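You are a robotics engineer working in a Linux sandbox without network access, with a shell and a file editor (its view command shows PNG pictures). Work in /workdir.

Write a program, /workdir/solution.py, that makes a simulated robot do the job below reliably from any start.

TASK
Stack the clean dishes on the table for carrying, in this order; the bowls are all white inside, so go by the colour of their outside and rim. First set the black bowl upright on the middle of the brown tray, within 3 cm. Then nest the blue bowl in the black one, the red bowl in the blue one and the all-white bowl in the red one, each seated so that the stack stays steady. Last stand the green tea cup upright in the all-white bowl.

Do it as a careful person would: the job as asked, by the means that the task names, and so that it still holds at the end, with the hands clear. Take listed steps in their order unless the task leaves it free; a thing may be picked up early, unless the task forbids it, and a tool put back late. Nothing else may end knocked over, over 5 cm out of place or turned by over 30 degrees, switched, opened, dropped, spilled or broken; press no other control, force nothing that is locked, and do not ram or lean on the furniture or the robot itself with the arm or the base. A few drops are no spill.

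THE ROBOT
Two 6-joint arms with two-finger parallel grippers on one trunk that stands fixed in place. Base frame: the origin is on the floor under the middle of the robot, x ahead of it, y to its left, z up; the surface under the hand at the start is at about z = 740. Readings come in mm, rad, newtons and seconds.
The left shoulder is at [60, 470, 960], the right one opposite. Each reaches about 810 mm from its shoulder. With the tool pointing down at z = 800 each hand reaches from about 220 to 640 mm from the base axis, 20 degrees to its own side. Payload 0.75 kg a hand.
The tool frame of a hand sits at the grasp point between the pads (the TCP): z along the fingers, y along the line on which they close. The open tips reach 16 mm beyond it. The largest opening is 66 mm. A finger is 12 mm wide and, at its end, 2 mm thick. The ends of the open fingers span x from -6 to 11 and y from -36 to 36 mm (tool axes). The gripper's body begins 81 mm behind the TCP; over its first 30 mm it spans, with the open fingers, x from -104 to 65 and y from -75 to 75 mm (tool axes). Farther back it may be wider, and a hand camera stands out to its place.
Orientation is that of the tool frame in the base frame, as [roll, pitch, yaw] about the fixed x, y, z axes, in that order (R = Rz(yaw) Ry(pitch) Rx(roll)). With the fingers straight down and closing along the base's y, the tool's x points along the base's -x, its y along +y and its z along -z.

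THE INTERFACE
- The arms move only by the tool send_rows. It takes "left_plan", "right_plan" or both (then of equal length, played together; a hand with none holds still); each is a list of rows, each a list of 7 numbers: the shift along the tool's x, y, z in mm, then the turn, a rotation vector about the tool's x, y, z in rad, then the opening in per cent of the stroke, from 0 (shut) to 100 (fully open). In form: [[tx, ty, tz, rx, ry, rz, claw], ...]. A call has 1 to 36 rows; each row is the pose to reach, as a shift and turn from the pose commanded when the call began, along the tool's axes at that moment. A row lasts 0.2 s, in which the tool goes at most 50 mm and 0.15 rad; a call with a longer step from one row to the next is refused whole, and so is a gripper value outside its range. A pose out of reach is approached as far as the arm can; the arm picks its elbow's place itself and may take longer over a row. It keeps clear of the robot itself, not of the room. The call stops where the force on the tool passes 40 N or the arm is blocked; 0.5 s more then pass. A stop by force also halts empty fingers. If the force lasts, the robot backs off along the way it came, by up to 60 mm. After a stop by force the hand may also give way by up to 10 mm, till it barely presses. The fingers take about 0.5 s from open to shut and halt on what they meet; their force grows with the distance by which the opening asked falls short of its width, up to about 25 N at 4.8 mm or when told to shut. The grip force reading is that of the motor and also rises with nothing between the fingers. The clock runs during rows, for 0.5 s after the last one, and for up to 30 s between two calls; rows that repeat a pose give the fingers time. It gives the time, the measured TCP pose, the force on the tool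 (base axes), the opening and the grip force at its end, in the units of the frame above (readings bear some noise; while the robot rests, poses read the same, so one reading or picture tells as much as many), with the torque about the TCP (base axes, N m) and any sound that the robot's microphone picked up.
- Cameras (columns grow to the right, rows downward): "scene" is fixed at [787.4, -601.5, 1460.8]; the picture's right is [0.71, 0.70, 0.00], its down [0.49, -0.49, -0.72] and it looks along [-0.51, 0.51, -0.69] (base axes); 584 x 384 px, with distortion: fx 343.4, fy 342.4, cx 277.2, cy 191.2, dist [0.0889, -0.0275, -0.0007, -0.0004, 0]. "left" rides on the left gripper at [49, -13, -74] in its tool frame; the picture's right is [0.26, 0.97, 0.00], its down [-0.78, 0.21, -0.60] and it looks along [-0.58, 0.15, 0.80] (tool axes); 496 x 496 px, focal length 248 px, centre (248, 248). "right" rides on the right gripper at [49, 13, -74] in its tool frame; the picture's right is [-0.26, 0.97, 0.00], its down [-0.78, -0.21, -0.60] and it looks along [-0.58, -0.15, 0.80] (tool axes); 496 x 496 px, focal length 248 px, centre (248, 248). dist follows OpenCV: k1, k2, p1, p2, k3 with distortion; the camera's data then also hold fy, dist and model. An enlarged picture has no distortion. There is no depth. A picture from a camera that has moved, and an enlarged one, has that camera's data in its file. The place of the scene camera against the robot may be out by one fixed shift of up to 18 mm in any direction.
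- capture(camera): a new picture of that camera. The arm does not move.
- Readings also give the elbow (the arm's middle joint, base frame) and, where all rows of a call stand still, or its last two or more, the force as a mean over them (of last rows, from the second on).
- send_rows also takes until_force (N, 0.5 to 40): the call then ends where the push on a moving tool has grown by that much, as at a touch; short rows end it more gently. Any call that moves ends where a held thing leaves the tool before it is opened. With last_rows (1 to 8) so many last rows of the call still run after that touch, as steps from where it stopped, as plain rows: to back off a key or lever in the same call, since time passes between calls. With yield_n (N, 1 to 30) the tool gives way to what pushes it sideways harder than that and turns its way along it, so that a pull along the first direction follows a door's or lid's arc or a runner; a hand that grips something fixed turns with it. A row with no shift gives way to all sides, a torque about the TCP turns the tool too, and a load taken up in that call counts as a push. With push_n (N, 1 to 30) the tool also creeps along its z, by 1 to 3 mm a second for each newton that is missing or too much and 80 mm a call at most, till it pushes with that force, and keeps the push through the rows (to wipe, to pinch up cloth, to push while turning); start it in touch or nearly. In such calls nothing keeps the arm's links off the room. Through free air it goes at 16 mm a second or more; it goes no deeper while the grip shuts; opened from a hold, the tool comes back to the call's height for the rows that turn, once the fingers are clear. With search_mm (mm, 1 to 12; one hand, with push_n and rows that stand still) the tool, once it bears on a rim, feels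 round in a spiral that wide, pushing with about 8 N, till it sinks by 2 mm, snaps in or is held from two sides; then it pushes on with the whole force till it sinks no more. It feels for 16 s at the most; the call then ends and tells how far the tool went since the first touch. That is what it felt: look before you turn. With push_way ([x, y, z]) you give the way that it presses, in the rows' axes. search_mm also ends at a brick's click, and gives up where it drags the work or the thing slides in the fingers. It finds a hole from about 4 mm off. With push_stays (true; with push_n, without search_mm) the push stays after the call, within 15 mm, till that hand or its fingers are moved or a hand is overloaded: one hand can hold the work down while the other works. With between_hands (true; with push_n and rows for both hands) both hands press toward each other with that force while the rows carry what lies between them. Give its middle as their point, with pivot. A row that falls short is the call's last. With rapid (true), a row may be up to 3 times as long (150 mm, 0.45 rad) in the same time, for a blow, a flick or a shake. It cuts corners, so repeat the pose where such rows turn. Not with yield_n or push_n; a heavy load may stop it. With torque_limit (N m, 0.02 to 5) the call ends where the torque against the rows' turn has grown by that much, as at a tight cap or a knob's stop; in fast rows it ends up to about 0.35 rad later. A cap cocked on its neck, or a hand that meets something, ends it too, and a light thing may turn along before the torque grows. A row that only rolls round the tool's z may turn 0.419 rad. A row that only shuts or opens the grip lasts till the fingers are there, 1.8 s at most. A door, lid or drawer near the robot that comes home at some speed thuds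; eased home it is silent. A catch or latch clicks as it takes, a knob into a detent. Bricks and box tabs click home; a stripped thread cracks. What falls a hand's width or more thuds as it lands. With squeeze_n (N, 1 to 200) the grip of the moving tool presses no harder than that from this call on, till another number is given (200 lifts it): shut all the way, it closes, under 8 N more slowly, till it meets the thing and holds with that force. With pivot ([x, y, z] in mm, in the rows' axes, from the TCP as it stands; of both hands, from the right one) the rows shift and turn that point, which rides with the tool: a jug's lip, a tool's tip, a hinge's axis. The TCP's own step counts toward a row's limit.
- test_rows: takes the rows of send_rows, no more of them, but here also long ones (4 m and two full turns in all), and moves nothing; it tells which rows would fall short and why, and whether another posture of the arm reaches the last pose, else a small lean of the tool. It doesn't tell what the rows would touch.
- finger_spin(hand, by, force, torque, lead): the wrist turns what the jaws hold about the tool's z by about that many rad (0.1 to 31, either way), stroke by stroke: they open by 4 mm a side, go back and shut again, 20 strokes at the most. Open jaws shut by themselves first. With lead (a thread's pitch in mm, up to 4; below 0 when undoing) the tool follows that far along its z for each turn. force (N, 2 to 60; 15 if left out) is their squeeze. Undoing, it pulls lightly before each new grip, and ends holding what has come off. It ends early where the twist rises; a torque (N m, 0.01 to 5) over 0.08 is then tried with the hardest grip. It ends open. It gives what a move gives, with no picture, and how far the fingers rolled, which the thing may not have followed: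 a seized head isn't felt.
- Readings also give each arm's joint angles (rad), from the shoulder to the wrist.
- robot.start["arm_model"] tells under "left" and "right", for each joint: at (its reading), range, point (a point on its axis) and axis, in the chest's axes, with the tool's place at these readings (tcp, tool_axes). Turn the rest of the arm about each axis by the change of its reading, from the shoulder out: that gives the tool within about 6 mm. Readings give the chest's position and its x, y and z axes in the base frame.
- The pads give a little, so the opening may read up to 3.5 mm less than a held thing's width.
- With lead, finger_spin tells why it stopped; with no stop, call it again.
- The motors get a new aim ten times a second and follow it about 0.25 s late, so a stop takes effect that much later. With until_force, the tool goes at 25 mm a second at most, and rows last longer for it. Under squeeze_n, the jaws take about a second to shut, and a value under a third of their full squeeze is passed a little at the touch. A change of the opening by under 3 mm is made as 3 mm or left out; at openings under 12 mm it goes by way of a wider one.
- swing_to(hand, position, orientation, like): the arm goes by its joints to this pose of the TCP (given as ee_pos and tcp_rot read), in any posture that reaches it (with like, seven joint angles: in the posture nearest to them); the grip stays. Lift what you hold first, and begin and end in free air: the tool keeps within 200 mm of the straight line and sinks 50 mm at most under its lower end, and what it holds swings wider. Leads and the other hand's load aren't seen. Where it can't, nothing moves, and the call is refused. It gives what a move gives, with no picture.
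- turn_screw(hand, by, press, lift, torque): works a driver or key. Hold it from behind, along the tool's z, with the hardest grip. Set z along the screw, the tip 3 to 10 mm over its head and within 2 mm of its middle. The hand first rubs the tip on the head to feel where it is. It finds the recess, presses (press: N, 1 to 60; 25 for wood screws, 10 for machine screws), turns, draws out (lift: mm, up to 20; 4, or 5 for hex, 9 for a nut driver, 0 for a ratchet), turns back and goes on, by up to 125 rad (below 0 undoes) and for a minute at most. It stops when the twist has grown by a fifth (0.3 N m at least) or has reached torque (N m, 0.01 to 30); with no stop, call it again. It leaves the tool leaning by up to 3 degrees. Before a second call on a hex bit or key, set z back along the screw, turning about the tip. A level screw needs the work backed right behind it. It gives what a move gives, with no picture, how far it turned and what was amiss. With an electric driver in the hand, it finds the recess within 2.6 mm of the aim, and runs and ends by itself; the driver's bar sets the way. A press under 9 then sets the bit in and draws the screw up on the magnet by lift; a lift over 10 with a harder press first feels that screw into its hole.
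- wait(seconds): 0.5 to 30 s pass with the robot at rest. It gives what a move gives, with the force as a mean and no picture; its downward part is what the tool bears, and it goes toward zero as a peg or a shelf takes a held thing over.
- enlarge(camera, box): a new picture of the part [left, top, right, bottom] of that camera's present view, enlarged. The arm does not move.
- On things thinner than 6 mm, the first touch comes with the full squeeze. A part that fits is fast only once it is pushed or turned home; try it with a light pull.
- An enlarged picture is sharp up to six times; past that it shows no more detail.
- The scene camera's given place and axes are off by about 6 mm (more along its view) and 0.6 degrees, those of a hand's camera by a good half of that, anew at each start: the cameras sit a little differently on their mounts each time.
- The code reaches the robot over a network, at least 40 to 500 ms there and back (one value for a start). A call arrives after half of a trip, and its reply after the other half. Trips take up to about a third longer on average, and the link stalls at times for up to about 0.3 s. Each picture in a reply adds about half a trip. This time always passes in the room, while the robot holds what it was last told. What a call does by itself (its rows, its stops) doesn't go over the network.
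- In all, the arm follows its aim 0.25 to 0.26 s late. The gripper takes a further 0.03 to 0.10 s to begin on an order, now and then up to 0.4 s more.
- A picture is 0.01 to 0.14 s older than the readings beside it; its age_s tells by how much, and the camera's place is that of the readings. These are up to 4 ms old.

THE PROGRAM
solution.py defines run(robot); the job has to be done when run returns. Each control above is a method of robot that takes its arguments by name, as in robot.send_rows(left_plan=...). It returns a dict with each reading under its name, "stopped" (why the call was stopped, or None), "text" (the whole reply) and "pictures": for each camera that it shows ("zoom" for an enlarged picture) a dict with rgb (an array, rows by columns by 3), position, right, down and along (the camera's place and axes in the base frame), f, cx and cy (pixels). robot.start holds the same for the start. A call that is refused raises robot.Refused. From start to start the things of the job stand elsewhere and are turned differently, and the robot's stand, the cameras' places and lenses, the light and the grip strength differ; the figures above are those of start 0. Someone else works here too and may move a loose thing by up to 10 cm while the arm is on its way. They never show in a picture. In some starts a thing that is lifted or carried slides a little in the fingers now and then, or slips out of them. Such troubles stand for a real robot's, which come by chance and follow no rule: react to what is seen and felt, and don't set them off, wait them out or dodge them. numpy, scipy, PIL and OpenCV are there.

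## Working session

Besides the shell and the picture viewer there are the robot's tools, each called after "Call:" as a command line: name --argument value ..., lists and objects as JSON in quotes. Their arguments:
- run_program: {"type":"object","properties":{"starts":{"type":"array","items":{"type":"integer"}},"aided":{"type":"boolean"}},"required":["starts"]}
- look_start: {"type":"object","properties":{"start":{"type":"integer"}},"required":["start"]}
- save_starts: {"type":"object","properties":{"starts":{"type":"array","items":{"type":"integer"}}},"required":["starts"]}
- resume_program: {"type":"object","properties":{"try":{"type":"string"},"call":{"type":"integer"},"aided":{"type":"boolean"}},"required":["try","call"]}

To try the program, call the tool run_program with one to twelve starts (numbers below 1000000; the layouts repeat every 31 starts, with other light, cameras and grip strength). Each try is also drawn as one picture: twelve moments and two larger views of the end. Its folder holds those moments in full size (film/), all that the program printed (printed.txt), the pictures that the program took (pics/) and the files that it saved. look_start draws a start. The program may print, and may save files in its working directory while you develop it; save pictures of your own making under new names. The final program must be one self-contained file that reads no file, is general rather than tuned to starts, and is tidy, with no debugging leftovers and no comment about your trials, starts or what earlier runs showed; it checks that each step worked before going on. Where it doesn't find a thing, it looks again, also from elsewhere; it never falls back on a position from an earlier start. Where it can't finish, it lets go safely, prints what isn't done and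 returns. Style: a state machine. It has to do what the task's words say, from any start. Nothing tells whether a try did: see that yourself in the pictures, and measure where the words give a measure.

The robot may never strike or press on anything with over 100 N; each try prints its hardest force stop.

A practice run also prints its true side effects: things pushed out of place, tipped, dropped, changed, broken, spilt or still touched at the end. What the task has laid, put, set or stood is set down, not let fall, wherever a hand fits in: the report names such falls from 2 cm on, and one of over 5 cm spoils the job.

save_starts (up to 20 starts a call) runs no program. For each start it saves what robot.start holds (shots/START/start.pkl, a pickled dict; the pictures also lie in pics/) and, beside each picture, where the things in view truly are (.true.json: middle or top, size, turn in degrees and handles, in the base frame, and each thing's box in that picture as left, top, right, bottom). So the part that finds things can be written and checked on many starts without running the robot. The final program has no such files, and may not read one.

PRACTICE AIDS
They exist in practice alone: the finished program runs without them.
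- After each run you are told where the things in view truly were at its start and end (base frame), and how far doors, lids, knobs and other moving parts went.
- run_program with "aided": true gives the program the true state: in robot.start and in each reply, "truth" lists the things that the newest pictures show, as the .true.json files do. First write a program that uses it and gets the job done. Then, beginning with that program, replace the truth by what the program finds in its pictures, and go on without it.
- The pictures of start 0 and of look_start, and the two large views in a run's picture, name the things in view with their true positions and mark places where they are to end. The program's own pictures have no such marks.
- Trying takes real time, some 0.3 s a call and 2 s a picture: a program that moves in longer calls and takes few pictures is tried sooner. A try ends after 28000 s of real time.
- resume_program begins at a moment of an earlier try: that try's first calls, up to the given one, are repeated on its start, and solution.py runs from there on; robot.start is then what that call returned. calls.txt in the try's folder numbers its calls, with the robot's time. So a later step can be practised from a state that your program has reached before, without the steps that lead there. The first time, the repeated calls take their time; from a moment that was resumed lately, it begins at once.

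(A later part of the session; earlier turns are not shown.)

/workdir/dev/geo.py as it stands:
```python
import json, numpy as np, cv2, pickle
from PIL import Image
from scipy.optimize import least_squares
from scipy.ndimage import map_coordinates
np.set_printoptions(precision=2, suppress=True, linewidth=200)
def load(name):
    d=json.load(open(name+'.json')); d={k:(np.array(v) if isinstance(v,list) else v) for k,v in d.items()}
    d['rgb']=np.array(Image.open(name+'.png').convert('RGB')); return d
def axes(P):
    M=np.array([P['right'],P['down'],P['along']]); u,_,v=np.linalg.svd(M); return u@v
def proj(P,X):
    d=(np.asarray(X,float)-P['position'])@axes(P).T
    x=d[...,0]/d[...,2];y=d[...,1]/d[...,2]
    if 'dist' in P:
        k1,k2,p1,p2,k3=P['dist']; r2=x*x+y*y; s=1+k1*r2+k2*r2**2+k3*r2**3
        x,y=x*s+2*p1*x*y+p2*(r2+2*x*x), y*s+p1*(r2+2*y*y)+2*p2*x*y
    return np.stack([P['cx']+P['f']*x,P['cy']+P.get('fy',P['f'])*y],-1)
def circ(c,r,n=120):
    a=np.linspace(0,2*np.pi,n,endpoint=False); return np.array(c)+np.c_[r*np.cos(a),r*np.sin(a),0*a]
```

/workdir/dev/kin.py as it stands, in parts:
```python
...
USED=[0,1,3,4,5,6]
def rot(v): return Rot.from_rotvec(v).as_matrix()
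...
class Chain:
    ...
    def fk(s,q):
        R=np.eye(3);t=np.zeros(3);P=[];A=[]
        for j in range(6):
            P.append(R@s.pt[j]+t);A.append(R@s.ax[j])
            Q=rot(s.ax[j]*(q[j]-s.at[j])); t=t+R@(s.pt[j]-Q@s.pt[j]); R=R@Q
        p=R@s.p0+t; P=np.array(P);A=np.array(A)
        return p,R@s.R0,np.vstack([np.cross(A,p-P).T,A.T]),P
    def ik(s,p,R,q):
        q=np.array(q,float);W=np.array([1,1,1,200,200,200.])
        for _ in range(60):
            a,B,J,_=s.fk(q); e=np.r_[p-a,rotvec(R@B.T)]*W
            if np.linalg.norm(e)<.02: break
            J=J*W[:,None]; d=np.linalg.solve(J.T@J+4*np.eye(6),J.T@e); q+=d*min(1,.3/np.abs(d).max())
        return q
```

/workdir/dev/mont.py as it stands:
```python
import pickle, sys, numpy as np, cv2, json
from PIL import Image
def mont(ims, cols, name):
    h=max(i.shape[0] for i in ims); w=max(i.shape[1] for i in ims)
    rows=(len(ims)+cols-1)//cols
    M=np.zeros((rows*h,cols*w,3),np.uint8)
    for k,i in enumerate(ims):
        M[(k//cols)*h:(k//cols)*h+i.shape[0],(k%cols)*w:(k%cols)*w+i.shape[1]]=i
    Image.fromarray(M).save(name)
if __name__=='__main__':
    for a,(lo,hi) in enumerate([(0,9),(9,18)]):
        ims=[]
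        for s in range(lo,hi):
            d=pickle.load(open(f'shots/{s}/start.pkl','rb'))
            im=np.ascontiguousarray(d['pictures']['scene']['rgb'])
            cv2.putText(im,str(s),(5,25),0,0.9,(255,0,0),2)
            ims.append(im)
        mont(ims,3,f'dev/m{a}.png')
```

```bash
cd /workdir; ls runs/004_start7; cat > dev/fric.py <<'E'
import sys; sys.path.insert(0,'dev')
from kin import *; import pickle
np.set_printoptions(precision=1, suppress=True, linewidth=200)
st,L=pickle.load(open(sys.argv[1],'rb'))
for h in ('right','left'):
    ch=Chain(st,h); prev=None; rows=[]
    for i,(hh,p,R,r) in enumerate(L):
        if hh!=h: continue
        q=np.array(r[h+'_joint angles'])[USED]; mp=np.array(r[h+'_ee_pos'])
        a,B,J,_=ch.fk(q); qc=ch.ik(p,R,q)
        J=J.copy(); J[:3]/=1000; tau=J.T@np.r_[r[h+'_force'],r[h+'_moment']]
        if prev is not None:
            rows.append((i,mp-p,(qc-prev[1])*1e3,(q-prev[0])*1e3,(qc-q)*1e3,tau,np.linalg.norm(a-mp)))
        prev=(q,qc)
    if h==sys.argv[2]:
        for r in rows[int(sys.argv[3]):int(sys.argv[4])]: print(r[0],'err',r[1],'dq',r[3].round().astype(int),'lag',r[4].round().astype(int),'tau',r[5],'%.1f'%r[6])
    dq=np.array([r[3] for r in rows]); e=np.array([r[4] for r in rows])
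    for j in range(6):
        a=e[dq[:,j]>2.5,j]; b=e[dq[:,j]<-2.5,j]
        print(h,j,'up %.1f+-%.1f  down %.1f+-%.1f'%(a.mean(),a.std(),b.mean(),b.std()))
E
python3 dev/fric.py runs/004_start7/log.pkl right 0 48; python3 dev/fric.py runs/004_start3/log.pkl none
```

```text
calls.txt
film
film.png
log.pkl
pics
printed.txt
solution.py
2 err [ 1.2 -1.3 -0.6] dq [ 314  -62  219    7 -438 1267] lag [ 13 -13  12  -9 -18  18] tau [-0.7 -0.3 -4.3 -0.3 -2.3  0.1] 0.3
3 err [ 1.7 -0.2  8.2] dq [   6   20   66   -3 -114    5] lag [  7  16  16  -6 -24  13] tau [-0.6 -1.4 -1.6 -0.2  0.   0. ] 0.3
4 err [ 1.4 -0.1  6. ] dq [ 1  4  5  0 -7  0] lag [  6  12  11  -6 -17  13] tau [-0.4 -1.5 -1.6 -0.2  0.1  0. ] 0.4
5 err [1.9 0.4 6.9] dq [  0  10   7   0 -19   0] lag [  6  12  15  -6 -18  13] tau [-0.  -1.7 -2.1  0.  -0.1  0. ] 0.2
6 err [ 1.3 -0.1  7.1] dq [  0   7  14   0 -19   0] lag [  6  15  11  -6 -20  13] tau [ 0.1 -1.6 -1.8  0.1  0.1  0. ] 0.6
7 err [ 1.6 -0.   6.8] dq [  0  11  11   0 -23   0] lag [  6  15  11  -5 -18  13] tau [-0.3 -1.8 -1.8 -0.1  0.1 -0. ] 0.6
8 err [ 1.4 -0.   6.6] dq [  0  10  12   0 -22   0] lag [  6  16   9  -5 -17  13] tau [ 0.  -1.6 -1.7 -0.   0.1 -0. ] 0.7
9 err [-0.6 -1.4  0.6] dq [ 0  0  0  0 10  0] lag [ 6  5 -1 -5 -6 13] tau [-0.3  0.8  1.9 -0.1  0.4  0. ] 0.1
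10 err [-2.6 -2.7 -4.2] dq [ 0  0 -6  0 21  2] lag [ 6 -6 -6 -6 -6 11] tau [-0.5  2.3  2.5 -0.2  0.   0. ] 0.7
11 err [-2.8 -2.6 -5.4] dq [  0  -5 -10   0  21   0] lag [  6 -11  -6  -6  -6  11] tau [-0.3  2.5  2.4 -0.1 -0.2  0. ] 0.3
12 err [-2.1 -2.  -6.1] dq [  0  -5 -10   0  17   0] lag [  6 -16  -7  -6  -3  11] tau [-0.1  2.5  2.  -0.  -0.4  0. ] 0.8
13 err [-2.5 -2.2 -5.5] dq [  0 -14 -13   0  25   0] lag [  6 -11  -5  -6  -8  11] tau [ 0.1  2.1  2.   0.1 -0.2  0. ] 0.6
14 err [-2.3 -2.2 -5.6] dq [  0  -5 -12   0  19   0] lag [  6 -15  -4  -6  -6  11] tau [ 0.3  2.5  2.1  0.2 -0.4  0. ] 0.3
15 err [-1.7 -1.9 -5.2] dq [  2  -9 -12   0  21   2] lag [  4 -14  -4  -6  -7   9] tau [-0.4  2.3  2.1 -0.2 -0.3 -0. ] 0.7
16 err [-1.7 -1.9 -5.4] dq [  0  -9 -12   0  19   0] lag [  4 -13  -4  -6  -7   9] tau [-0.   2.4  1.7  0.1 -0.6  0. ] 0.6
17 err [-2.4 -2.7  3.1] dq [ 39  63 -30 -35   2  38] lag [  2  19  -6  -3 -11   6] tau [-0.5  0.9  4.  -0.1  2.   0. ] 0.6
18 err [ 0.  -0.3 -0.4] dq [ -6 -44  56  37 -52 -24] lag [ -1 -13  14   3 -25  -3] tau [ 0.4 -0.2 -4.   0.2 -2.1 -0. ] 0.5
19 err [-0.5  0.  -0.2] dq [-29 -15  52  19 -51 -13] lag [  1  -9  10  -3 -18  10] tau [ 0.6 -0.1 -4.1  0.3 -2.2 -0. ] 0.1
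20 err [-2.9 -1.8  0.3] dq [-14   0 -31  17  75 -68] lag [ -1  13 -11   0  -1   0] tau [ 0.6  1.1  3.3  0.2  1.2 -0. ] 0.3
21 err [-0.1 -0.4  0.5] dq [  15 -110   92  -45    2   68] lag [  6  -8  10 -10 -18  12] tau [-0.6 -0.2 -3.7 -0.3 -2.  -0. ] 0.4
22 err [-4.4 -1.8  3.1] dq [-185  164 -115  195  -70 -316] lag [ -1  20  -5   7 -22   0] tau [ 0.9  0.8  4.   0.1  2.5 -0. ] 0.7
23 err [ 2.2 -0.5  0.8] dq [ 136 -115   77 -209   -5  311] lag [ 15 -11  13 -15 -14  23] tau [-0.3 -0.1 -3.4 -0.1 -2.2  0. ] 0.5
24 err [-2.1 -2.5  3. ] dq [  4  36 -32  30  24 -23] lag [  4  19  -3  -2 -13  10] tau [ 0.4  0.9  4.3  0.1  1.9 -0. ] 0.5
25 err [-4.5  0.4  2.4] dq [-154  674 -888   -7  220   27] lag [ -1  14 -14  -8  -3  10] tau [ 0.4  1.2  4.8  0.1  2.7 -0. ] 0.7
26 err [-0.8  1.4  7.8] dq [  0  31  37   0 -77   0] lag [ -1  13   8  -8 -15  10] tau [ 0.6 -2.5 -2.   0.2 -0.3 -0. ] 0.7
27 err [-1.1  1.2  6.4] dq [ 0  2  3  0 -2  0] lag [ -1  11   5  -8 -13  10] tau [ 0.5 -2.6 -2.3  0.1 -0.4 -0.1] 0.3
28 err [-0.5  1.2  6.5] dq [ -1   7   7   0 -15   0] lag [  0  10   7  -8 -12  10] tau [ 0.7 -2.6 -2.2  0.1 -0.3 -0.1] 0.2
29 err [-0.2  0.4  6.6] dq [ -2   5   9   1 -14   0] lag [  2  11   7  -9 -13  10] tau [ 0.1 -2.8 -2.1 -0.1 -0.2 -0. ] 0.3
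30 err [0.6 0.7 6.2] dq [  0  11   5   0 -14   0] lag [  2   6  10  -9 -13  10] tau [ 0.7 -2.5 -2.   0.1 -0.2 -0. ] 0.7
31 err [0.6 0.5 6.3] dq [  0   3   9   0 -16   0] lag [  2  10   9  -9 -12  10] tau [ 0.1 -2.8 -2.3 -0.1 -0.4 -0.1] 0.7
32 err [-0.6 -0.1  0.7] dq [0 2 0 0 7 0] lag [ 2  1  1 -9 -4 10] tau [ 0.4  0.3  1.8  0.   0.9 -0. ] 0.2
33 err [-2.8 -0.9 -4.7] dq [ 0  0  0  0 14  0] lag [ 2 -5 -7 -9 -4 10] tau [ 0.6  2.3  4.3  0.1  1.9 -0. ] 0.6
34 err [-3.  -1.1 -8.2] dq [ 0  0 -7  0 12  0] lag [  2 -11  -9  -9  -1  10] tau [-0.2  3.1  4.1 -0.1  1.5 -0. ] 0.4
35 err [ -3.2  -1.1 -10.8] dq [ 0  0 -9  0 16  0] lag [  2 -17  -9  -9  -3  10] tau [ 0.4  3.1  3.1  0.1  0.8 -0. ] 0.7
36 err [ -3.   -1.  -12.8] dq [  0  -2 -10   0  14   0] lag [  2 -20  -8  -9  -2  10] tau [-0.3  3.3  3.2 -0.2  0.8 -0.1] 0.3
37 err [ -2.5  -0.8 -14.7] dq [  0   0 -12   0  16   0] lag [  2 -26  -5  -9  -3  10] tau [ 0.1  3.1  2.3 -0.   0.2 -0. ] 0.4
38 err [ -3.1  -0.9 -17.7] dq [ 0  0 -7  0 14  0] lag [  2 -31  -8  -9  -3  10] tau [-0.2  3.9  2.4 -0.2 -0.  -0. ] 0.4
39 err [ -2.7  -0.7 -18.4] dq [  0  -3 -13   0  15   0] lag [  2 -33  -5  -9  -3  10] tau [ 0.2  3.8  2.   0.  -0.3 -0. ] 0.6
40 err [-2.9 -1.4  0.7] dq [ 24  30 -54 -34  25  57] lag [  4  12 -17  -8   5   9] tau [-0.7  1.5  5.5 -0.1  3.1  0. ] 0.6
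41 err [ -1.8   1.5 -15.1] dq [-42 -28  81   1 -98 -50] lag [ -6 -35  10   5 -17  -4] tau [ 0.9 -0.2 -5.2  0.2 -3.3 -0. ] 0.1
42 err [-2.2 -2.2  2.6] dq [ 39   8   0 -24  24  59] lag [  6  12  -9 -10  -4  10] tau [-0.5  1.1  5.2  0.   3.   0. ] 0.4
43 err [-2.9  0.4  2.8] dq [ -9  33 -27  73   9 -45] lag [-5 10 -6  4 -7 -4] tau [ 0.5  1.3  5.1  0.   2.8 -0. ] 0.3
44 err [  0.2  -1.3 -13.6] dq [ 11 -54  67 -17 -45  69] lag [  4 -35  13  -6 -17   7] tau [-0.8 -0.5 -5.2 -0.2 -3.1  0. ] 0.4
45 err [ -1.7   1.3 -13.1] dq [-14 -21  17 -46 -28 -10] lag [ -1 -33  11  -7 -19   4] tau [ 0.1 -0.3 -5.4  0.1 -3.3  0.1] 0.5
46 err [-3.5 -1.2  2. ] dq [  -6   65 -103   56   75  -96] lag [  1  14 -16  -4   2   4] tau [ 0.3  1.3  5.1 -0.   2.9  0. ] 0.3
47 err [-1.4 -0.7  1.4] dq [ -1   9 -42 -26  63 113] lag [  4   6  -4 -11  -5  16] tau [0.2 1.  4.6 0.2 2.7 0. ] 0.5
48 err [ 0.6 -4.6 -1. ] dq [ 631 -102   63    4    3  -82] lag [ 4  4 -7  4 -8 -5] tau [-0.   1.8  4.7  0.   2.5  0.1] 0.4
49 err [ 2.4 -1.2  8.2] dq [  0  23  40   0 -78  -1] lag [  4  12  12   4 -19  -4] tau [-0.1 -2.8 -2.3 -0.  -0.4  0. ] 0.5
right 0 up 5.6+-3.6  down -2.6+-2.3
right 1 up 11.4+-4.2  down -18.5+-11.7
right 2 up 9.5+-4.5  down -6.7+-3.6
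right 3 up 4.0+-7.0  down -5.5+-4.6
right 4 up -4.6+-3.0  down -16.8+-3.4
right 5 up 10.2+-5.3  down -2.4+-5.9
left 0 up 6.4+-3.9  down -2.8+-3.0
left 1 up 9.0+-9.1  down -14.2+-14.5
left 2 up 15.6+-4.9  down -2.7+-5.0
left 3 up 0.7+-7.0  down -8.6+-5.9
left 4 up -11.5+-5.0  down -23.9+-4.8
left 5 up 9.3+-6.1  down -0.9+-8.2
right 0 up 3.6+-4.6  down -2.7+-3.4
right 1 up 10.8+-5.3  down -16.8+-11.8
right 2 up 12.1+-5.4  down -4.4+-3.7
right 3 up -0.2+-7.0  down -7.2+-4.6
right 4 up -9.3+-3.8  down -21.4+-4.1
right 5 up 7.5+-5.5  down -2.1+-7.1
left 0 up 3.8+-3.1  down -3.7+-2.2
left 1 up 8.3+-10.1  down -17.5+-12.2
left 2 up 16.9+-4.5  down -0.8+-4.5
left 3 up 3.7+-6.1  down -5.0+-6.6
left 4 up -13.4+-3.6  down -25.9+-4.1
left 5 up 7.2+-5.6  down -3.9+-5.0
```

```bash
cd /workdir; python3 - <<'E'
import sys; sys.path.insert(0,'dev')
from mont import *
from kin import *
np.set_printoptions(precision=2, suppress=True, linewidth=200)
ims=[]
for s in range(20):
    d=pickle.load(open(f'shots/{s}/start.pkl','rb'))
    out=[s]
    for c in ('scene','left','right'):
        P=d['pictures'][c]; out+=[P['rgb'].shape[:2],P['f'],P.get('model')]
        if c=='left':
            R=Rot.from_euler('xyz',d[c+'_tcp_rot']).as_matrix(); out+=[R.T@(P['position']-d[c+'_ee_pos']),R.T@P['along']]
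    print(*out, d['pictures']['scene'].get('dist'), d['left_finger_gap'])
    if s in (1,5,6):
        im=d['pictures']['left']['rgb'][130:330,60:420]
        im=cv2.resize(im,None,fx=2.5,fy=2.5,interpolation=cv2.INTER_CUBIC); ims.append((255*(im/255.)**.5).astype(np.uint8))
        im=d['pictures']['right']['rgb'][130:330,76:436]
        im=cv2.resize(im,None,fx=2.5,fy=2.5,interpolation=cv2.INTER_CUBIC); ims.append((255*(im/255.)**.5).astype(np.uint8))
mont(ims[:4],2,'dev/m.png')
E
```

```text
0 (384, 584) 343.4 radial (496, 496) 248.3 None [ 48.29 -12.65 -73.73] [-0.58  0.15  0.8 ] (496, 496) 248.3 None [ 0.09 -0.03 -0.   -0.    0.  ] 66.1
1 (384, 584) 497.3 radial (496, 496) 248.3 None [ 49.09 -13.41 -73.56] [-0.58  0.15  0.8 ] (496, 496) 248.3 None [ 0.09 -0.03 -0.   -0.    0.  ] 66.0
2 (384, 584) 524.8 radial (496, 496) 248.3 None [ 48.34 -12.7  -73.41] [-0.58  0.15  0.8 ] (496, 496) 248.3 None [ 0.09 -0.03 -0.   -0.    0.  ] 66.0
3 (384, 584) 487.8 radial (496, 496) 248.3 None [ 49.19 -12.65 -73.52] [-0.58  0.15  0.8 ] (496, 496) 248.3 None [ 0.09 -0.03 -0.   -0.    0.  ] 66.0
4 (384, 584) 442.8 radial (496, 496) 248.3 None [ 48.21 -13.09 -73.48] [-0.58  0.15  0.8 ] (496, 496) 248.3 None [ 0.09 -0.03 -0.   -0.    0.  ] 66.1
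5 (384, 584) 452.7 radial (496, 496) 248.3 None [ 48.36 -12.32 -73.64] [-0.58  0.15  0.8 ] (496, 496) 248.3 None [ 0.09 -0.03 -0.   -0.    0.  ] 66.0
6 (384, 584) 425.8 radial (496, 496) 248.3 None [ 49.01 -12.99 -73.72] [-0.58  0.15  0.8 ] (496, 496) 248.3 None [ 0.09 -0.03 -0.   -0.    0.  ] 66.0
7 (384, 584) 448.8 radial (496, 496) 248.3 None [ 49.45 -12.7  -72.62] [-0.58  0.15  0.8 ] (496, 496) 248.3 None [ 0.09 -0.03 -0.   -0.    0.  ] 66.0
8 (384, 584) 362.5 radial (496, 496) 248.3 None [ 48.96 -13.31 -73.64] [-0.58  0.15  0.8 ] (496, 496) 248.3 None [ 0.09 -0.03 -0.   -0.    0.  ] 65.9
9 (384, 584) 339.5 radial (496, 496) 248.3 None [ 49.4  -13.24 -73.72] [-0.58  0.15  0.8 ] (496, 496) 248.3 None [ 0.09 -0.03 -0.   -0.    0.  ] 66.0
10 (384, 584) 465.4 radial (496, 496) 248.3 None [ 48.94 -13.15 -73.73] [-0.58  0.15  0.8 ] (496, 496) 248.3 None [ 0.09 -0.03 -0.   -0.    0.  ] 65.9
11 (384, 584) 524.8 radial (496, 496) 248.3 None [ 48.22 -12.37 -73.74] [-0.58  0.15  0.8 ] (496, 496) 248.3 None [ 0.09 -0.03 -0.   -0.    0.  ] 65.9
12 (384, 584) 524.8 radial (496, 496) 248.3 None [ 48.21 -12.99 -73.71] [-0.58  0.15  0.8 ] (496, 496) 248.3 None [ 0.09 -0.03 -0.   -0.    0.  ] 65.9
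13 (384, 584) 449.9 radial (496, 496) 248.3 None [ 48.91 -12.54 -73.7 ] [-0.58  0.15  0.8 ] (496, 496) 248.3 None [ 0.09 -0.03 -0.   -0.    0.  ] 66.0
14 (384, 584) 402.2 radial (496, 496) 248.3 None [ 48.2  -12.59 -73.65] [-0.58  0.15  0.8 ] (496, 496) 248.3 None [ 0.09 -0.03 -0.   -0.    0.  ] 66.0
15 (384, 584) 388.6 radial (496, 496) 248.3 None [ 47.94 -12.45 -73.38] [-0.58  0.15  0.8 ] (496, 496) 248.3 None [ 0.09 -0.03 -0.   -0.    0.  ] 66.1
16 (384, 584) 524.8 radial (496, 496) 248.3 None [ 49.06 -12.74 -73.49] [-0.58  0.15  0.8 ] (496, 496) 248.3 None [ 0.09 -0.03 -0.   -0.    0.  ] 66.0
17 (384, 584) 324.5 radial (496, 496) 248.3 None [ 48.14 -12.79 -73.76] [-0.58  0.15  0.8 ] (496, 496) 248.3 None [ 0.09 -0.03 -0.   -0.    0.  ] 65.9
18 (384, 584) 459.9 radial (496, 496) 248.3 None [ 48.15 -13.06 -73.89] [-0.58  0.15  0.8 ] (496, 496) 248.3 None [ 0.09 -0.03 -0.   -0.    0.  ] 66.0
19 (384, 584) 524.8 radial (496, 496) 248.3 None [ 48.9  -12.15 -73.57] [-0.58  0.15  0.8 ] (496, 496) 248.3 None [ 0.09 -0.03 -0.   -0.    0.  ] 66.0
```

View /workdir/dev/m.png

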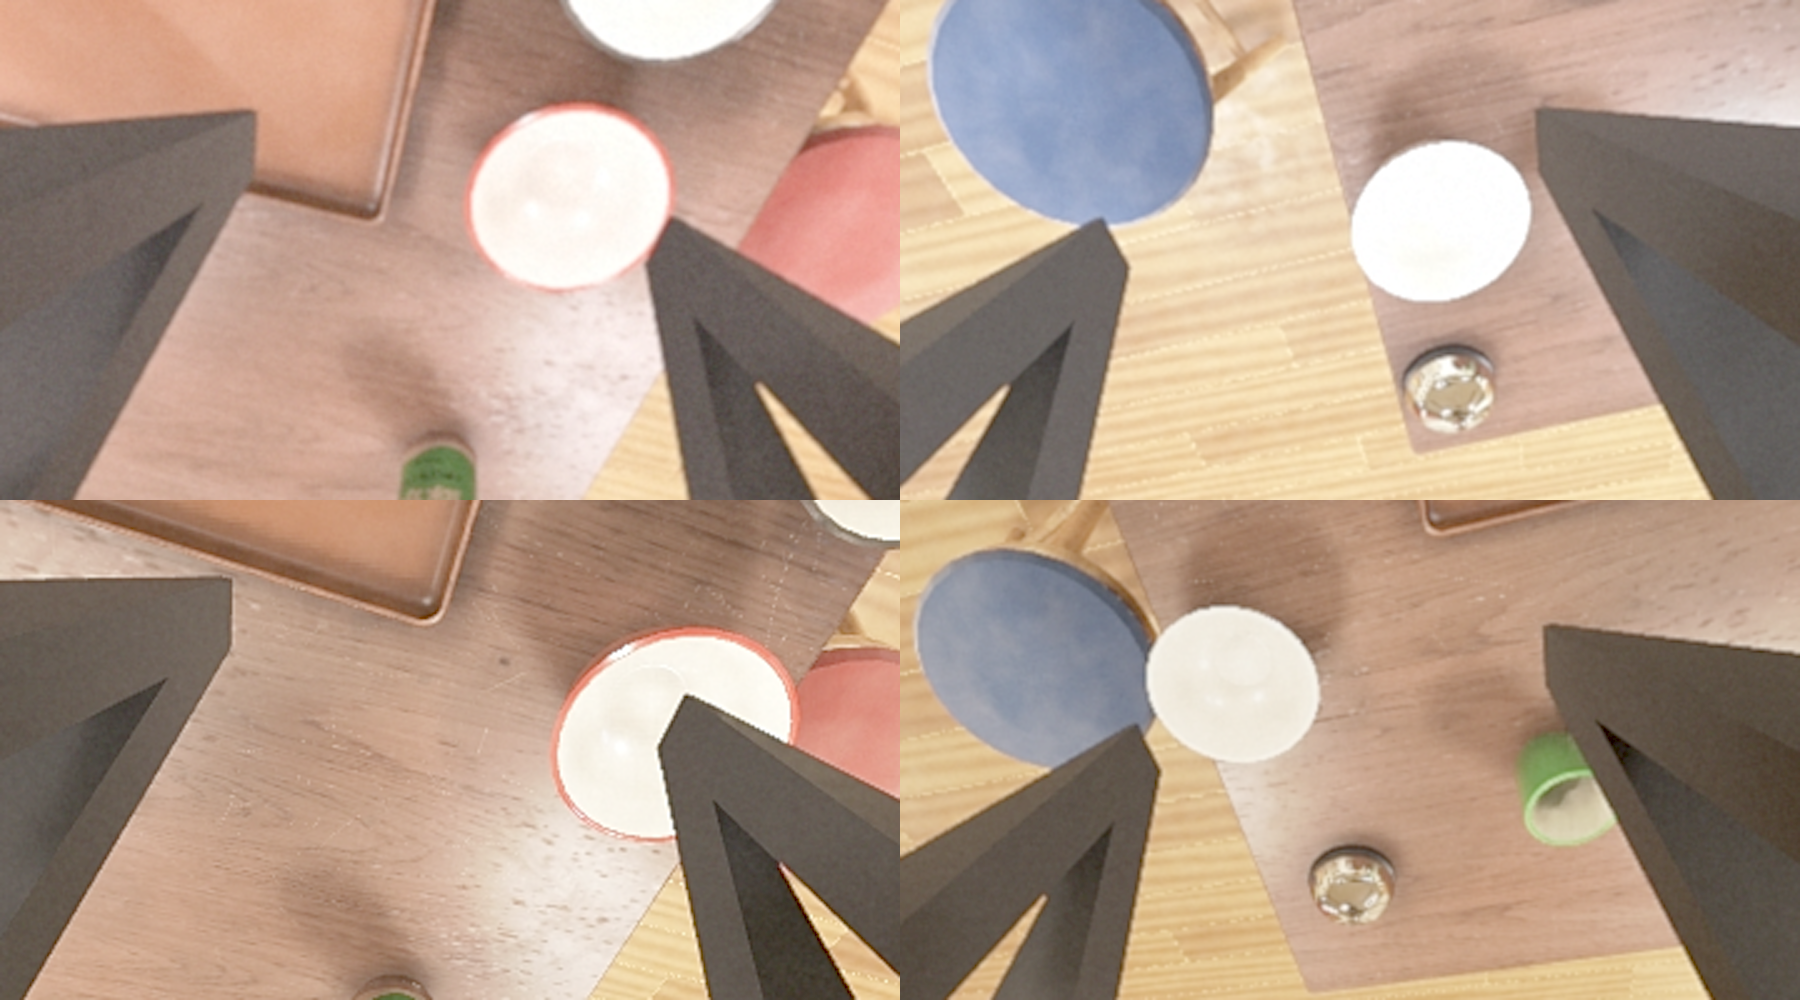

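```bash
cd /workdir; cat > dev/fing.py <<'E'
import sys; sys.path.insert(0,'dev')
from geo import *; from kin import *
from scipy.ndimage import gaussian_filter
D=[]
for s in range(20):
    d=pickle.load(open(f'shots/{s}/start.pkl','rb'))
    for c,sg in (('left',1),('right',-1)):
        P=d['pictures'][c]; R=Rot.from_euler('xyz',d[c+'_tcp_rot']).as_matrix()
        D.append(dict(s=s,sg=sg,A=axes(P)@R,img=gaussian_filter(np.log(P['rgb'].max(2)+12.),.7),rgb=P['rgb'],pos=R.T@(P['position']-d[c+'_ee_pos'])))
for sg in (1,-1): print(np.mean([d['A'] for d in D if d['sg']==sg],0).round(4).tolist(),np.std([d['A'] for d in D if d['sg']==sg],0).max(),np.mean([d['pos'] for d in D if d['sg']==sg],0))
def model(m,g=66):
    x0,x1,t,k,a,b,y0=m; S=[];
    for sy in (-1,1):
        c0=np.array([x0,sy*(g/2+y0),16]); c1=np.array([x1,sy*(g/2+y0+t),16])
        for p,q,n,u in ((c0+[-k*36,0,-36],c0,18,(0,.95)),(c0,c1,6,(.2,.75)),(c1,c1+[a*24,sy*b*24,-24],18,(.05,1))):
            for f in np.linspace(*u,n): S.append((p+(q-p)*f,(q-p)/np.linalg.norm(q-p)*-sy))
    S=np.array(S); return S[:,0],S[:,1]
def pr(d,X,t):
    A=rot(t[3:6])@d['A'] if len(t)>3 else d['A']
    v=(X-np.array([48.7,-12.8*d['sg'],-73.6])-t[:3])@A.T; return 247.5+248.3*v[...,:2]/v[...,2:]
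def nrm(d,X,T,t):
    u=pr(d,X,t); e=pr(d,X+T*.1,t)-u; e/=np.linalg.norm(e,axis=1)[:,None]; return u,np.c_[e[:,1],-e[:,0]]
def search(d,u,n,w):
    o=np.arange(-w,w+.01,.25); Q=u[:,None]+n[:,None]*o[None,:,None]
    f=lambda Q:map_coordinates(d['img'],[Q[...,1],Q[...,0]],order=1,mode='nearest')
    g=f(Q+n[:,None])-f(Q-n[:,None]); i=g.argmax(1); return u+n*o[i][:,None],g.max(1)
m=np.array([-6,6,2,.25,.25,.45,0.]); ts=np.zeros((len(D),6))
for it,w in enumerate([22,14,8,5,3,2,2]):
    X,T=model(m); E=[]
    for d,t in zip(D,ts):
        u,n=nrm(d,X,T,t); e,g=search(d,u,n,w); E.append((e,n,g>.25))
    def res(p):
        X,_=model(p[:7]); t=p[7:].reshape(-1,6)
        return np.concatenate([((pr(d,X,tt)-e)*n).sum(1)*ok for d,tt,(e,n,ok) in zip(D,t,E)]+[(t/[2,2,2,.004,.004,.004]).ravel()*.5,t[:,:3].mean(0)*3])
    r=least_squares(res,np.r_[m,ts.ravel()],loss='soft_l1',f_scale=.5,max_nfev=12,x_scale='jac'); m=r.x[:7]; ts=r.x[7:].reshape(-1,6)
    print(w,m.round(3).tolist(),np.median(np.abs(r.fun)),np.mean([e[2].mean() for e in E]))
print(ts[:,:3].T); print(ts.std(0)*[1,1,1,57,57,57])
ims=[]
for i in (2,3,10,11):
    d=D[i]; im=cv2.resize((255*(d['rgb']/255.)**.5).astype(np.uint8),None,fx=2,fy=2)
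    for u in pr(d,model(m)[0],ts[i]): cv2.circle(im,(int(u[0]*2+1),int(u[1]*2+1)),2,(0,255,0),-1)
    ims.append(im[280:700,100:900])
Image.fromarray(np.vstack([np.hstack(ims[:2]),np.hstack(ims[2:])])).save('dev/m.png')
E
time python3 dev/fing.py
```

```text
[[0.2559, 0.9667, 0.0], [-0.7756, 0.2053, -0.5969], [-0.5771, 0.1528, 0.8023]] 0.0009830161822582495 [ 48.65 -12.79 -73.58]
[[-0.256, 0.9667, -0.0001], [-0.7755, -0.2055, -0.5969], [-0.577, -0.1527, 0.8023]] 0.0011040502129747915 [ 48.38  12.76 -73.22]
22 [-4.164, 6.013, 1.816, 0.197, 0.385, 0.972, 0.2] 0.0 0.11696428571428572
14 [-3.938, 6.093, 1.789, 0.178, 0.393, 1.025, 0.239] 0.0 0.13273809523809524
8 [-3.725, 6.1, 1.407, 0.129, 0.399, 1.072, 0.151] 0.0 0.12589285714285717
5 [-3.816, 6.054, 1.403, 0.078, 0.409, 1.167, 0.059] 0.0 0.12351190476190474
3 [-4.371, 5.987, 0.776, -0.005, 0.423, 1.353, -0.253] 0.0 0.11636904761904762
2 [-4.388, 5.99, 0.773, -0.006, 0.424, 1.348, -0.264] 0.0 0.10922619047619046
2 [-4.408, 5.988, 0.782, -0.009, 0.426, 1.285, -0.276] 0.0 0.10952380952380951
[[  1.41  -1.58  -2.25   9.2    1.49  -0.64  10.89  -1.92  -2.68   1.84   8.95   0.75  -3.93  -0.95   0.84  -1.88  -0.68   0.44   0.83  -2.26   0.24  -5.61  -0.85  -1.23   1.36  -1.62   2.99   1.12
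   -5.41  -3.51   0.91   0.8   -2.56  -1.68   4.72   2.13   8.86  -4.84   1.35   3.54]
 [ -0.42   2.03  -5.98  -0.57   4.05   5.17   0.23  -5.34  -7.76  -4.83  -0.11  -0.43   3.02   7.36 -14.69  -1.46  -0.48  -5.4  -11.04   6.13  -0.45   4.35  -9.34   3.75   7.3   -2.24   8.27   9.22
    4.96   1.74   4.06  -0.29  -0.4   -0.08   5.86  -2.26  -0.04  -1.72   0.32   2.18]
 [ -2.21  -4.94  -0.61   3.02   4.01   0.95  12.22  -1.61  -2.29   3.39   0.84   0.27  -1.58   0.47  -0.51  -0.59  -0.64  -0.61  -0.49  -1.71  -0.62  -4.29  -0.59  -0.95  13.83  -0.61   8.61   0.85
   -3.67  -0.69  12.84  -0.05  -0.52  -0.93   3.77  -0.47   3.03  -2.99   2.15  -0.62]]
[3.78 5.22 4.2  0.35 0.24 0.49]
real	0m29.747s
user	0m43.052s
sys	0m0.304s
```

View /workdir/dev/m.png

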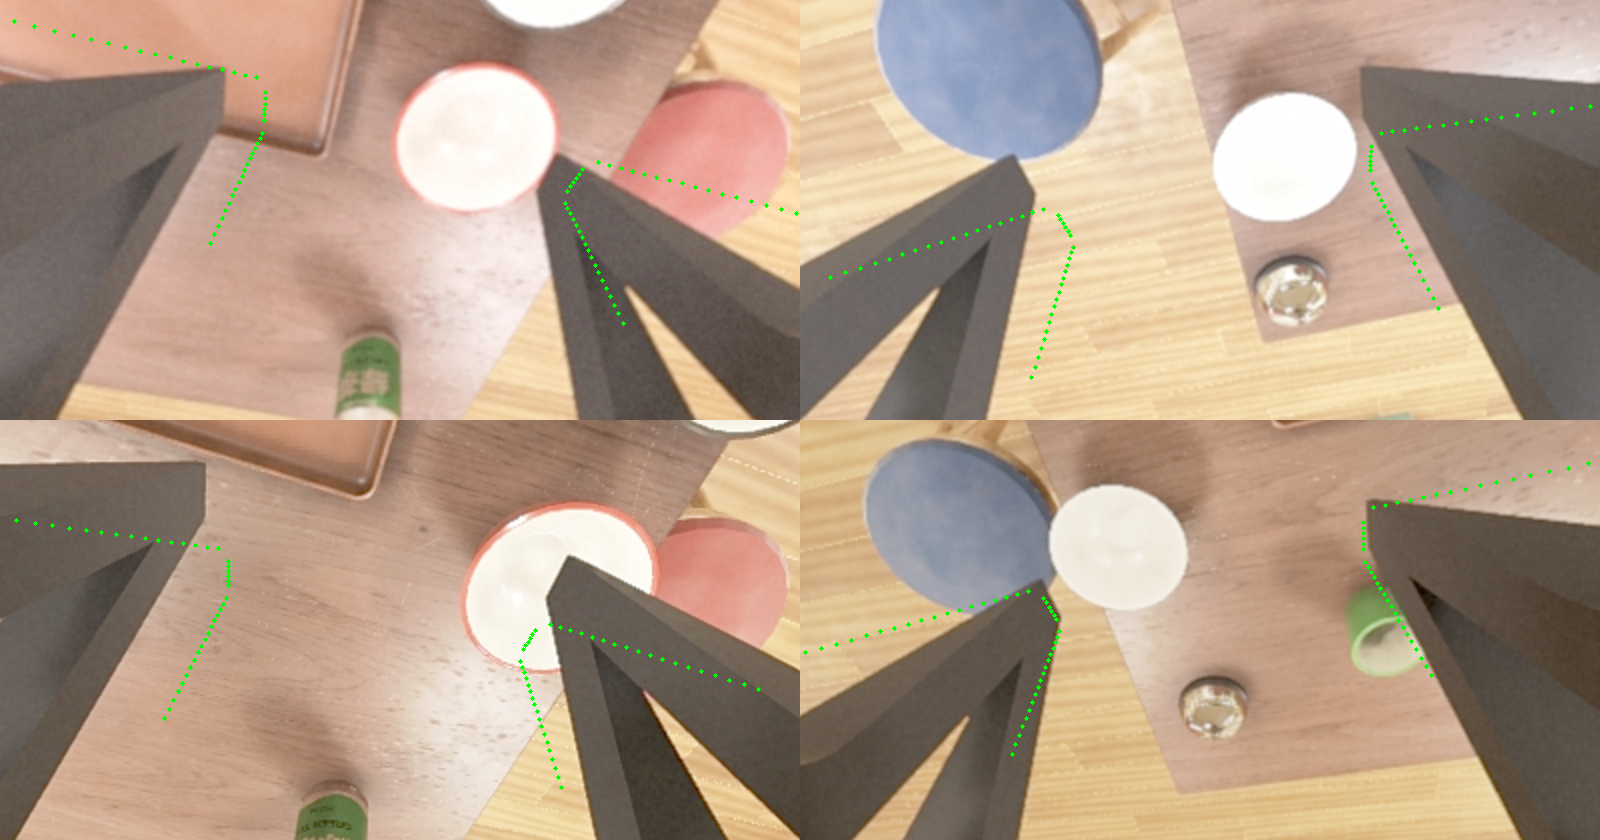

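```bash
cd /workdir; sed -i 's/np.linalg.norm(q-p)\*-sy/np.linalg.norm(q-p)*sy/' dev/fing.py; python3 dev/fing.py | cut -c1-250
```

```text
[[0.2559, 0.9667, 0.0], [-0.7756, 0.2053, -0.5969], [-0.5771, 0.1528, 0.8023]] 0.0009830161822582495 [ 48.65 -12.79 -73.58]
[[-0.256, 0.9667, -0.0001], [-0.7755, -0.2055, -0.5969], [-0.577, -0.1527, 0.8023]] 0.0011040502129747915 [ 48.38  12.76 -73.22]
22 [-4.149, 6.151, 0.327, 0.188, 0.229, 0.367, 0.913] 0.40150799085682065 0.9702380952380952
14 [-4.361, 6.273, -0.693, 0.184, 0.234, 0.356, 0.706] 0.33907267914519323 0.9845238095238095
8 [-1.974, 8.07, -0.056, 0.163, 0.271, 0.228, -0.502] 0.19875776894377495 0.9800595238095238
5 [-0.862, 9.222, -0.004, 0.163, 0.267, 0.236, -0.361] 0.20481456334223203 0.9776785714285715
3 [-0.87, 9.219, -0.007, 0.164, 0.266, 0.238, -0.358] 0.22817850084363817 0.975
2 [-0.893, 9.22, -0.024, 0.164, 0.266, 0.238, -0.347] 0.235069453217382 0.9741071428571428
2 [-0.893, 9.209, -0.014, 0.163, 0.267, 0.236, -0.35] 0.23738118694488866 0.9741071428571428
[[ 1.25  0.7  -0.01 -2.31  4.56  1.57 -1.86  1.61  0.88 -1.09 -5.02  1.85  3.99 -0.63 -1.47 -1.5  -0.87  1.23 -0.37  1.03 -2.04 -0.94 -0.52 -1.28 -0.26  2.25 -1.    0.48 -1.14  5.12  1.11 -2.65
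  -1.58  1.52  0.21 -1.28 -1.7   2.54 -1.17 -0.43]
 [ 3.15 -3.38  4.33 -2.15  1.64 -2.56  3.79 -3.39  6.58 -0.89  5.56 -3.76  2.77 -4.38  4.03 -4.74  2.09 -2.61  4.97 -5.14  2.4  -6.8   4.39 -3.53  2.11 -1.2   2.06 -4.42  2.52 -3.04  0.57 -6.27
   3.67 -4.23 -0.3  -2.72  1.11 -2.    3.36 -3.18]
 [-2.07 -1.29  1.68  5.76 -1.88 -0.38  1.7  -1.96  0.78  1.74  7.23  0.49 -2.19 -0.31 -2.97  0.74  1.22  4.08 -3.33  1.23 -1.3   0.86  0.21  3.88  2.21 -5.25  2.29 -0.85 -0.58 -6.    0.91  4.51
  -2.03 -1.55 -4.13  0.23  0.14 -5.29 -2.87  3.59]]
[1.99 3.63 2.91 0.33 1.34 0.65]
```

View /workdir/dev/m.png

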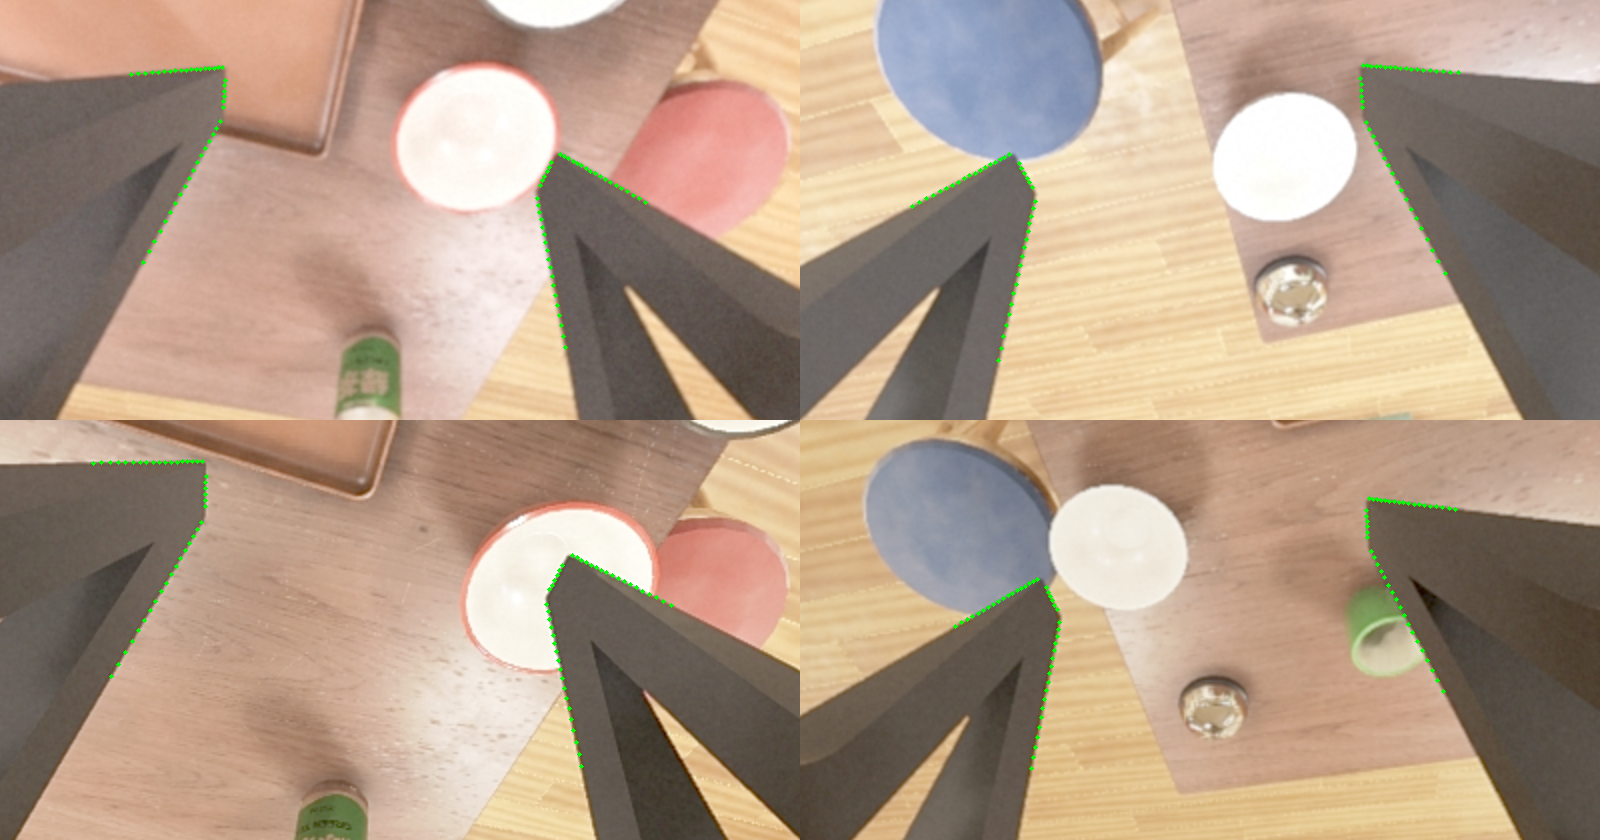

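```bash
cd /workdir; python3 - <<'E'
s=open('dev/fing.py').read()
a=s.index('def model'); b=s.index('def pr(')
s=s[:a]+'''M0=np.array([[[-5-7,sy*33,-20],[-5,sy*33,16],[6,sy*35,16],[6+6,sy*(35+8),-8]] for sy in (-1,1)],float)
def model(m,sg=1):
    m=m.reshape(2,4,3); S=[]
    for c,sy in zip(m,(-1,1)):
        for p,q,n,u in ((c[0],c[1],18,(0,.95)),(c[1],c[2],6,(.2,.75)),(c[2],c[3],18,(.05,1))):
            for f in np.linspace(*u,n): S.append((p+(q-p)*f,(q-p)/np.linalg.norm(q-p)*sy*sg))
    S=np.array(S)*[1,sg,1]; return S[:,0],S[:,1]
'''+s[b:]
a=s.index('m=np.array([-6')
s=s[:a]+'''m=M0.ravel().copy(); ts=np.zeros((len(D),6))
for it,w in enumerate([22,14,8,5,3,2,2]):
    E=[]
    for d,t in zip(D,ts):
        X,T=model(m,d['sg']); u,n=nrm(d,X,T,t); e,g=search(d,u,n,w); E.append((e,n,g>.25))
    def res(p):
        X={sg:model(p[:24],sg)[0] for sg in (1,-1)}; t=p[24:].reshape(-1,6)
        return np.concatenate([((pr(d,X[d['sg']],tt)-e)*n).sum(1)*ok for d,tt,(e,n,ok) in zip(D,t,E)]+[(t/[2,2,2,.004,.004,.004]).ravel()*.3,(t*np.array([[1,d['sg'],1,d['sg']*100,100,d['sg']*100] for d in D])).mean(0)*10,(p[:24]-M0.ravel())*.3])
    r=least_squares(res,np.r_[m,ts.ravel()],max_nfev=12,x_scale='jac',**(dict(loss='huber',f_scale=1.) if it>0 else {})); m=r.x[:24]; ts=r.x[24:].reshape(-1,6)
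    print(w,np.median(np.abs(r.fun)),np.mean([e[2].mean() for e in E]))
print(m.reshape(2,4,3).round(1).tolist())
print(ts[::2].mean(0),ts[1::2].mean(0)); print(ts.std(0)*[1,1,1,57,57,57]); print(np.abs(ts[:,:3]).max(0))
np.save('dev/ts.npy',ts)
'''
open('dev/fing.py','w').write(s)
E
python3 dev/fing.py | cut -c1-250
```

```text
[[0.2559, 0.9667, 0.0], [-0.7756, 0.2053, -0.5969], [-0.5771, 0.1528, 0.8023]] 0.0009830161822582495 [ 48.65 -12.79 -73.58]
[[-0.256, 0.9667, -0.0001], [-0.7755, -0.2055, -0.5969], [-0.577, -0.1527, 0.8023]] 0.0011040502129747915 [ 48.38  12.76 -73.22]
22 0.44315903195938333 0.9717261904761905
14 0.3098743028362379 0.9413690476190478
8 0.25663615182495314 0.9494047619047619
5 0.24749831841591285 0.9395833333333334
3 0.23811468098379676 0.931547619047619
2 0.18737650096776104 0.925297619047619
2 0.17272597736761958 0.9711309523809524
[[[-11.5, -36.2, -19.4], [0.5, -32.9, 13.9], [9.7, -33.4, 15.9], [19.4, -52.2, -29.9]], [[-6.9, 31.3, -19.9], [3.2, 28.6, 8.8], [11.7, 29.4, 10.5], [15.5, 39.5, -9.3]]]
[-0.4  -0.27 -0.27  0.   -0.    0.  ] [ 0.4  -0.25  0.28 -0.   -0.    0.  ]
[2.29 2.03 2.71 0.21 0.2  0.2 ]
[6.04 5.08 6.28]
```

```bash
cd /workdir; cat > solution.py <<'E'
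import numpy as np, pickle
def run(robot):
    out=[]
    P=robot.start['pictures']['scene']
    for th in robot.start['truth']:
        if th['name']=='desk bell': continue
        c=np.array(th['centre']); c[2]=th['foot_top_z'][1]-10
        d=c-P['position']; z=d@P['along']; x=(d@P['right'])/z; y=(d@P['down'])/z; s=1+.09*(x*x+y*y)
        cx=P['cx']+P['f']*x*s; cy=P['cy']+P['f']*y*s
        h=max(32,P['f']/z*(190 if 'tray' in th['name'] else 90)); w=h*584/384
        if not(0<cx<584 and 0<cy<384): continue
        cx=np.clip(cx,w,584-w); cy=np.clip(cy,h,384-h)
        r=robot.enlarge(camera='scene',box=[int(cx-w),int(cy-h),int(cx+w),int(cy+h)])
        out.append((th,r['pictures']['zoom']))
    pickle.dump((robot.start,out),open('zooms.pkl','wb'))
E
```

```text
(no output)
```

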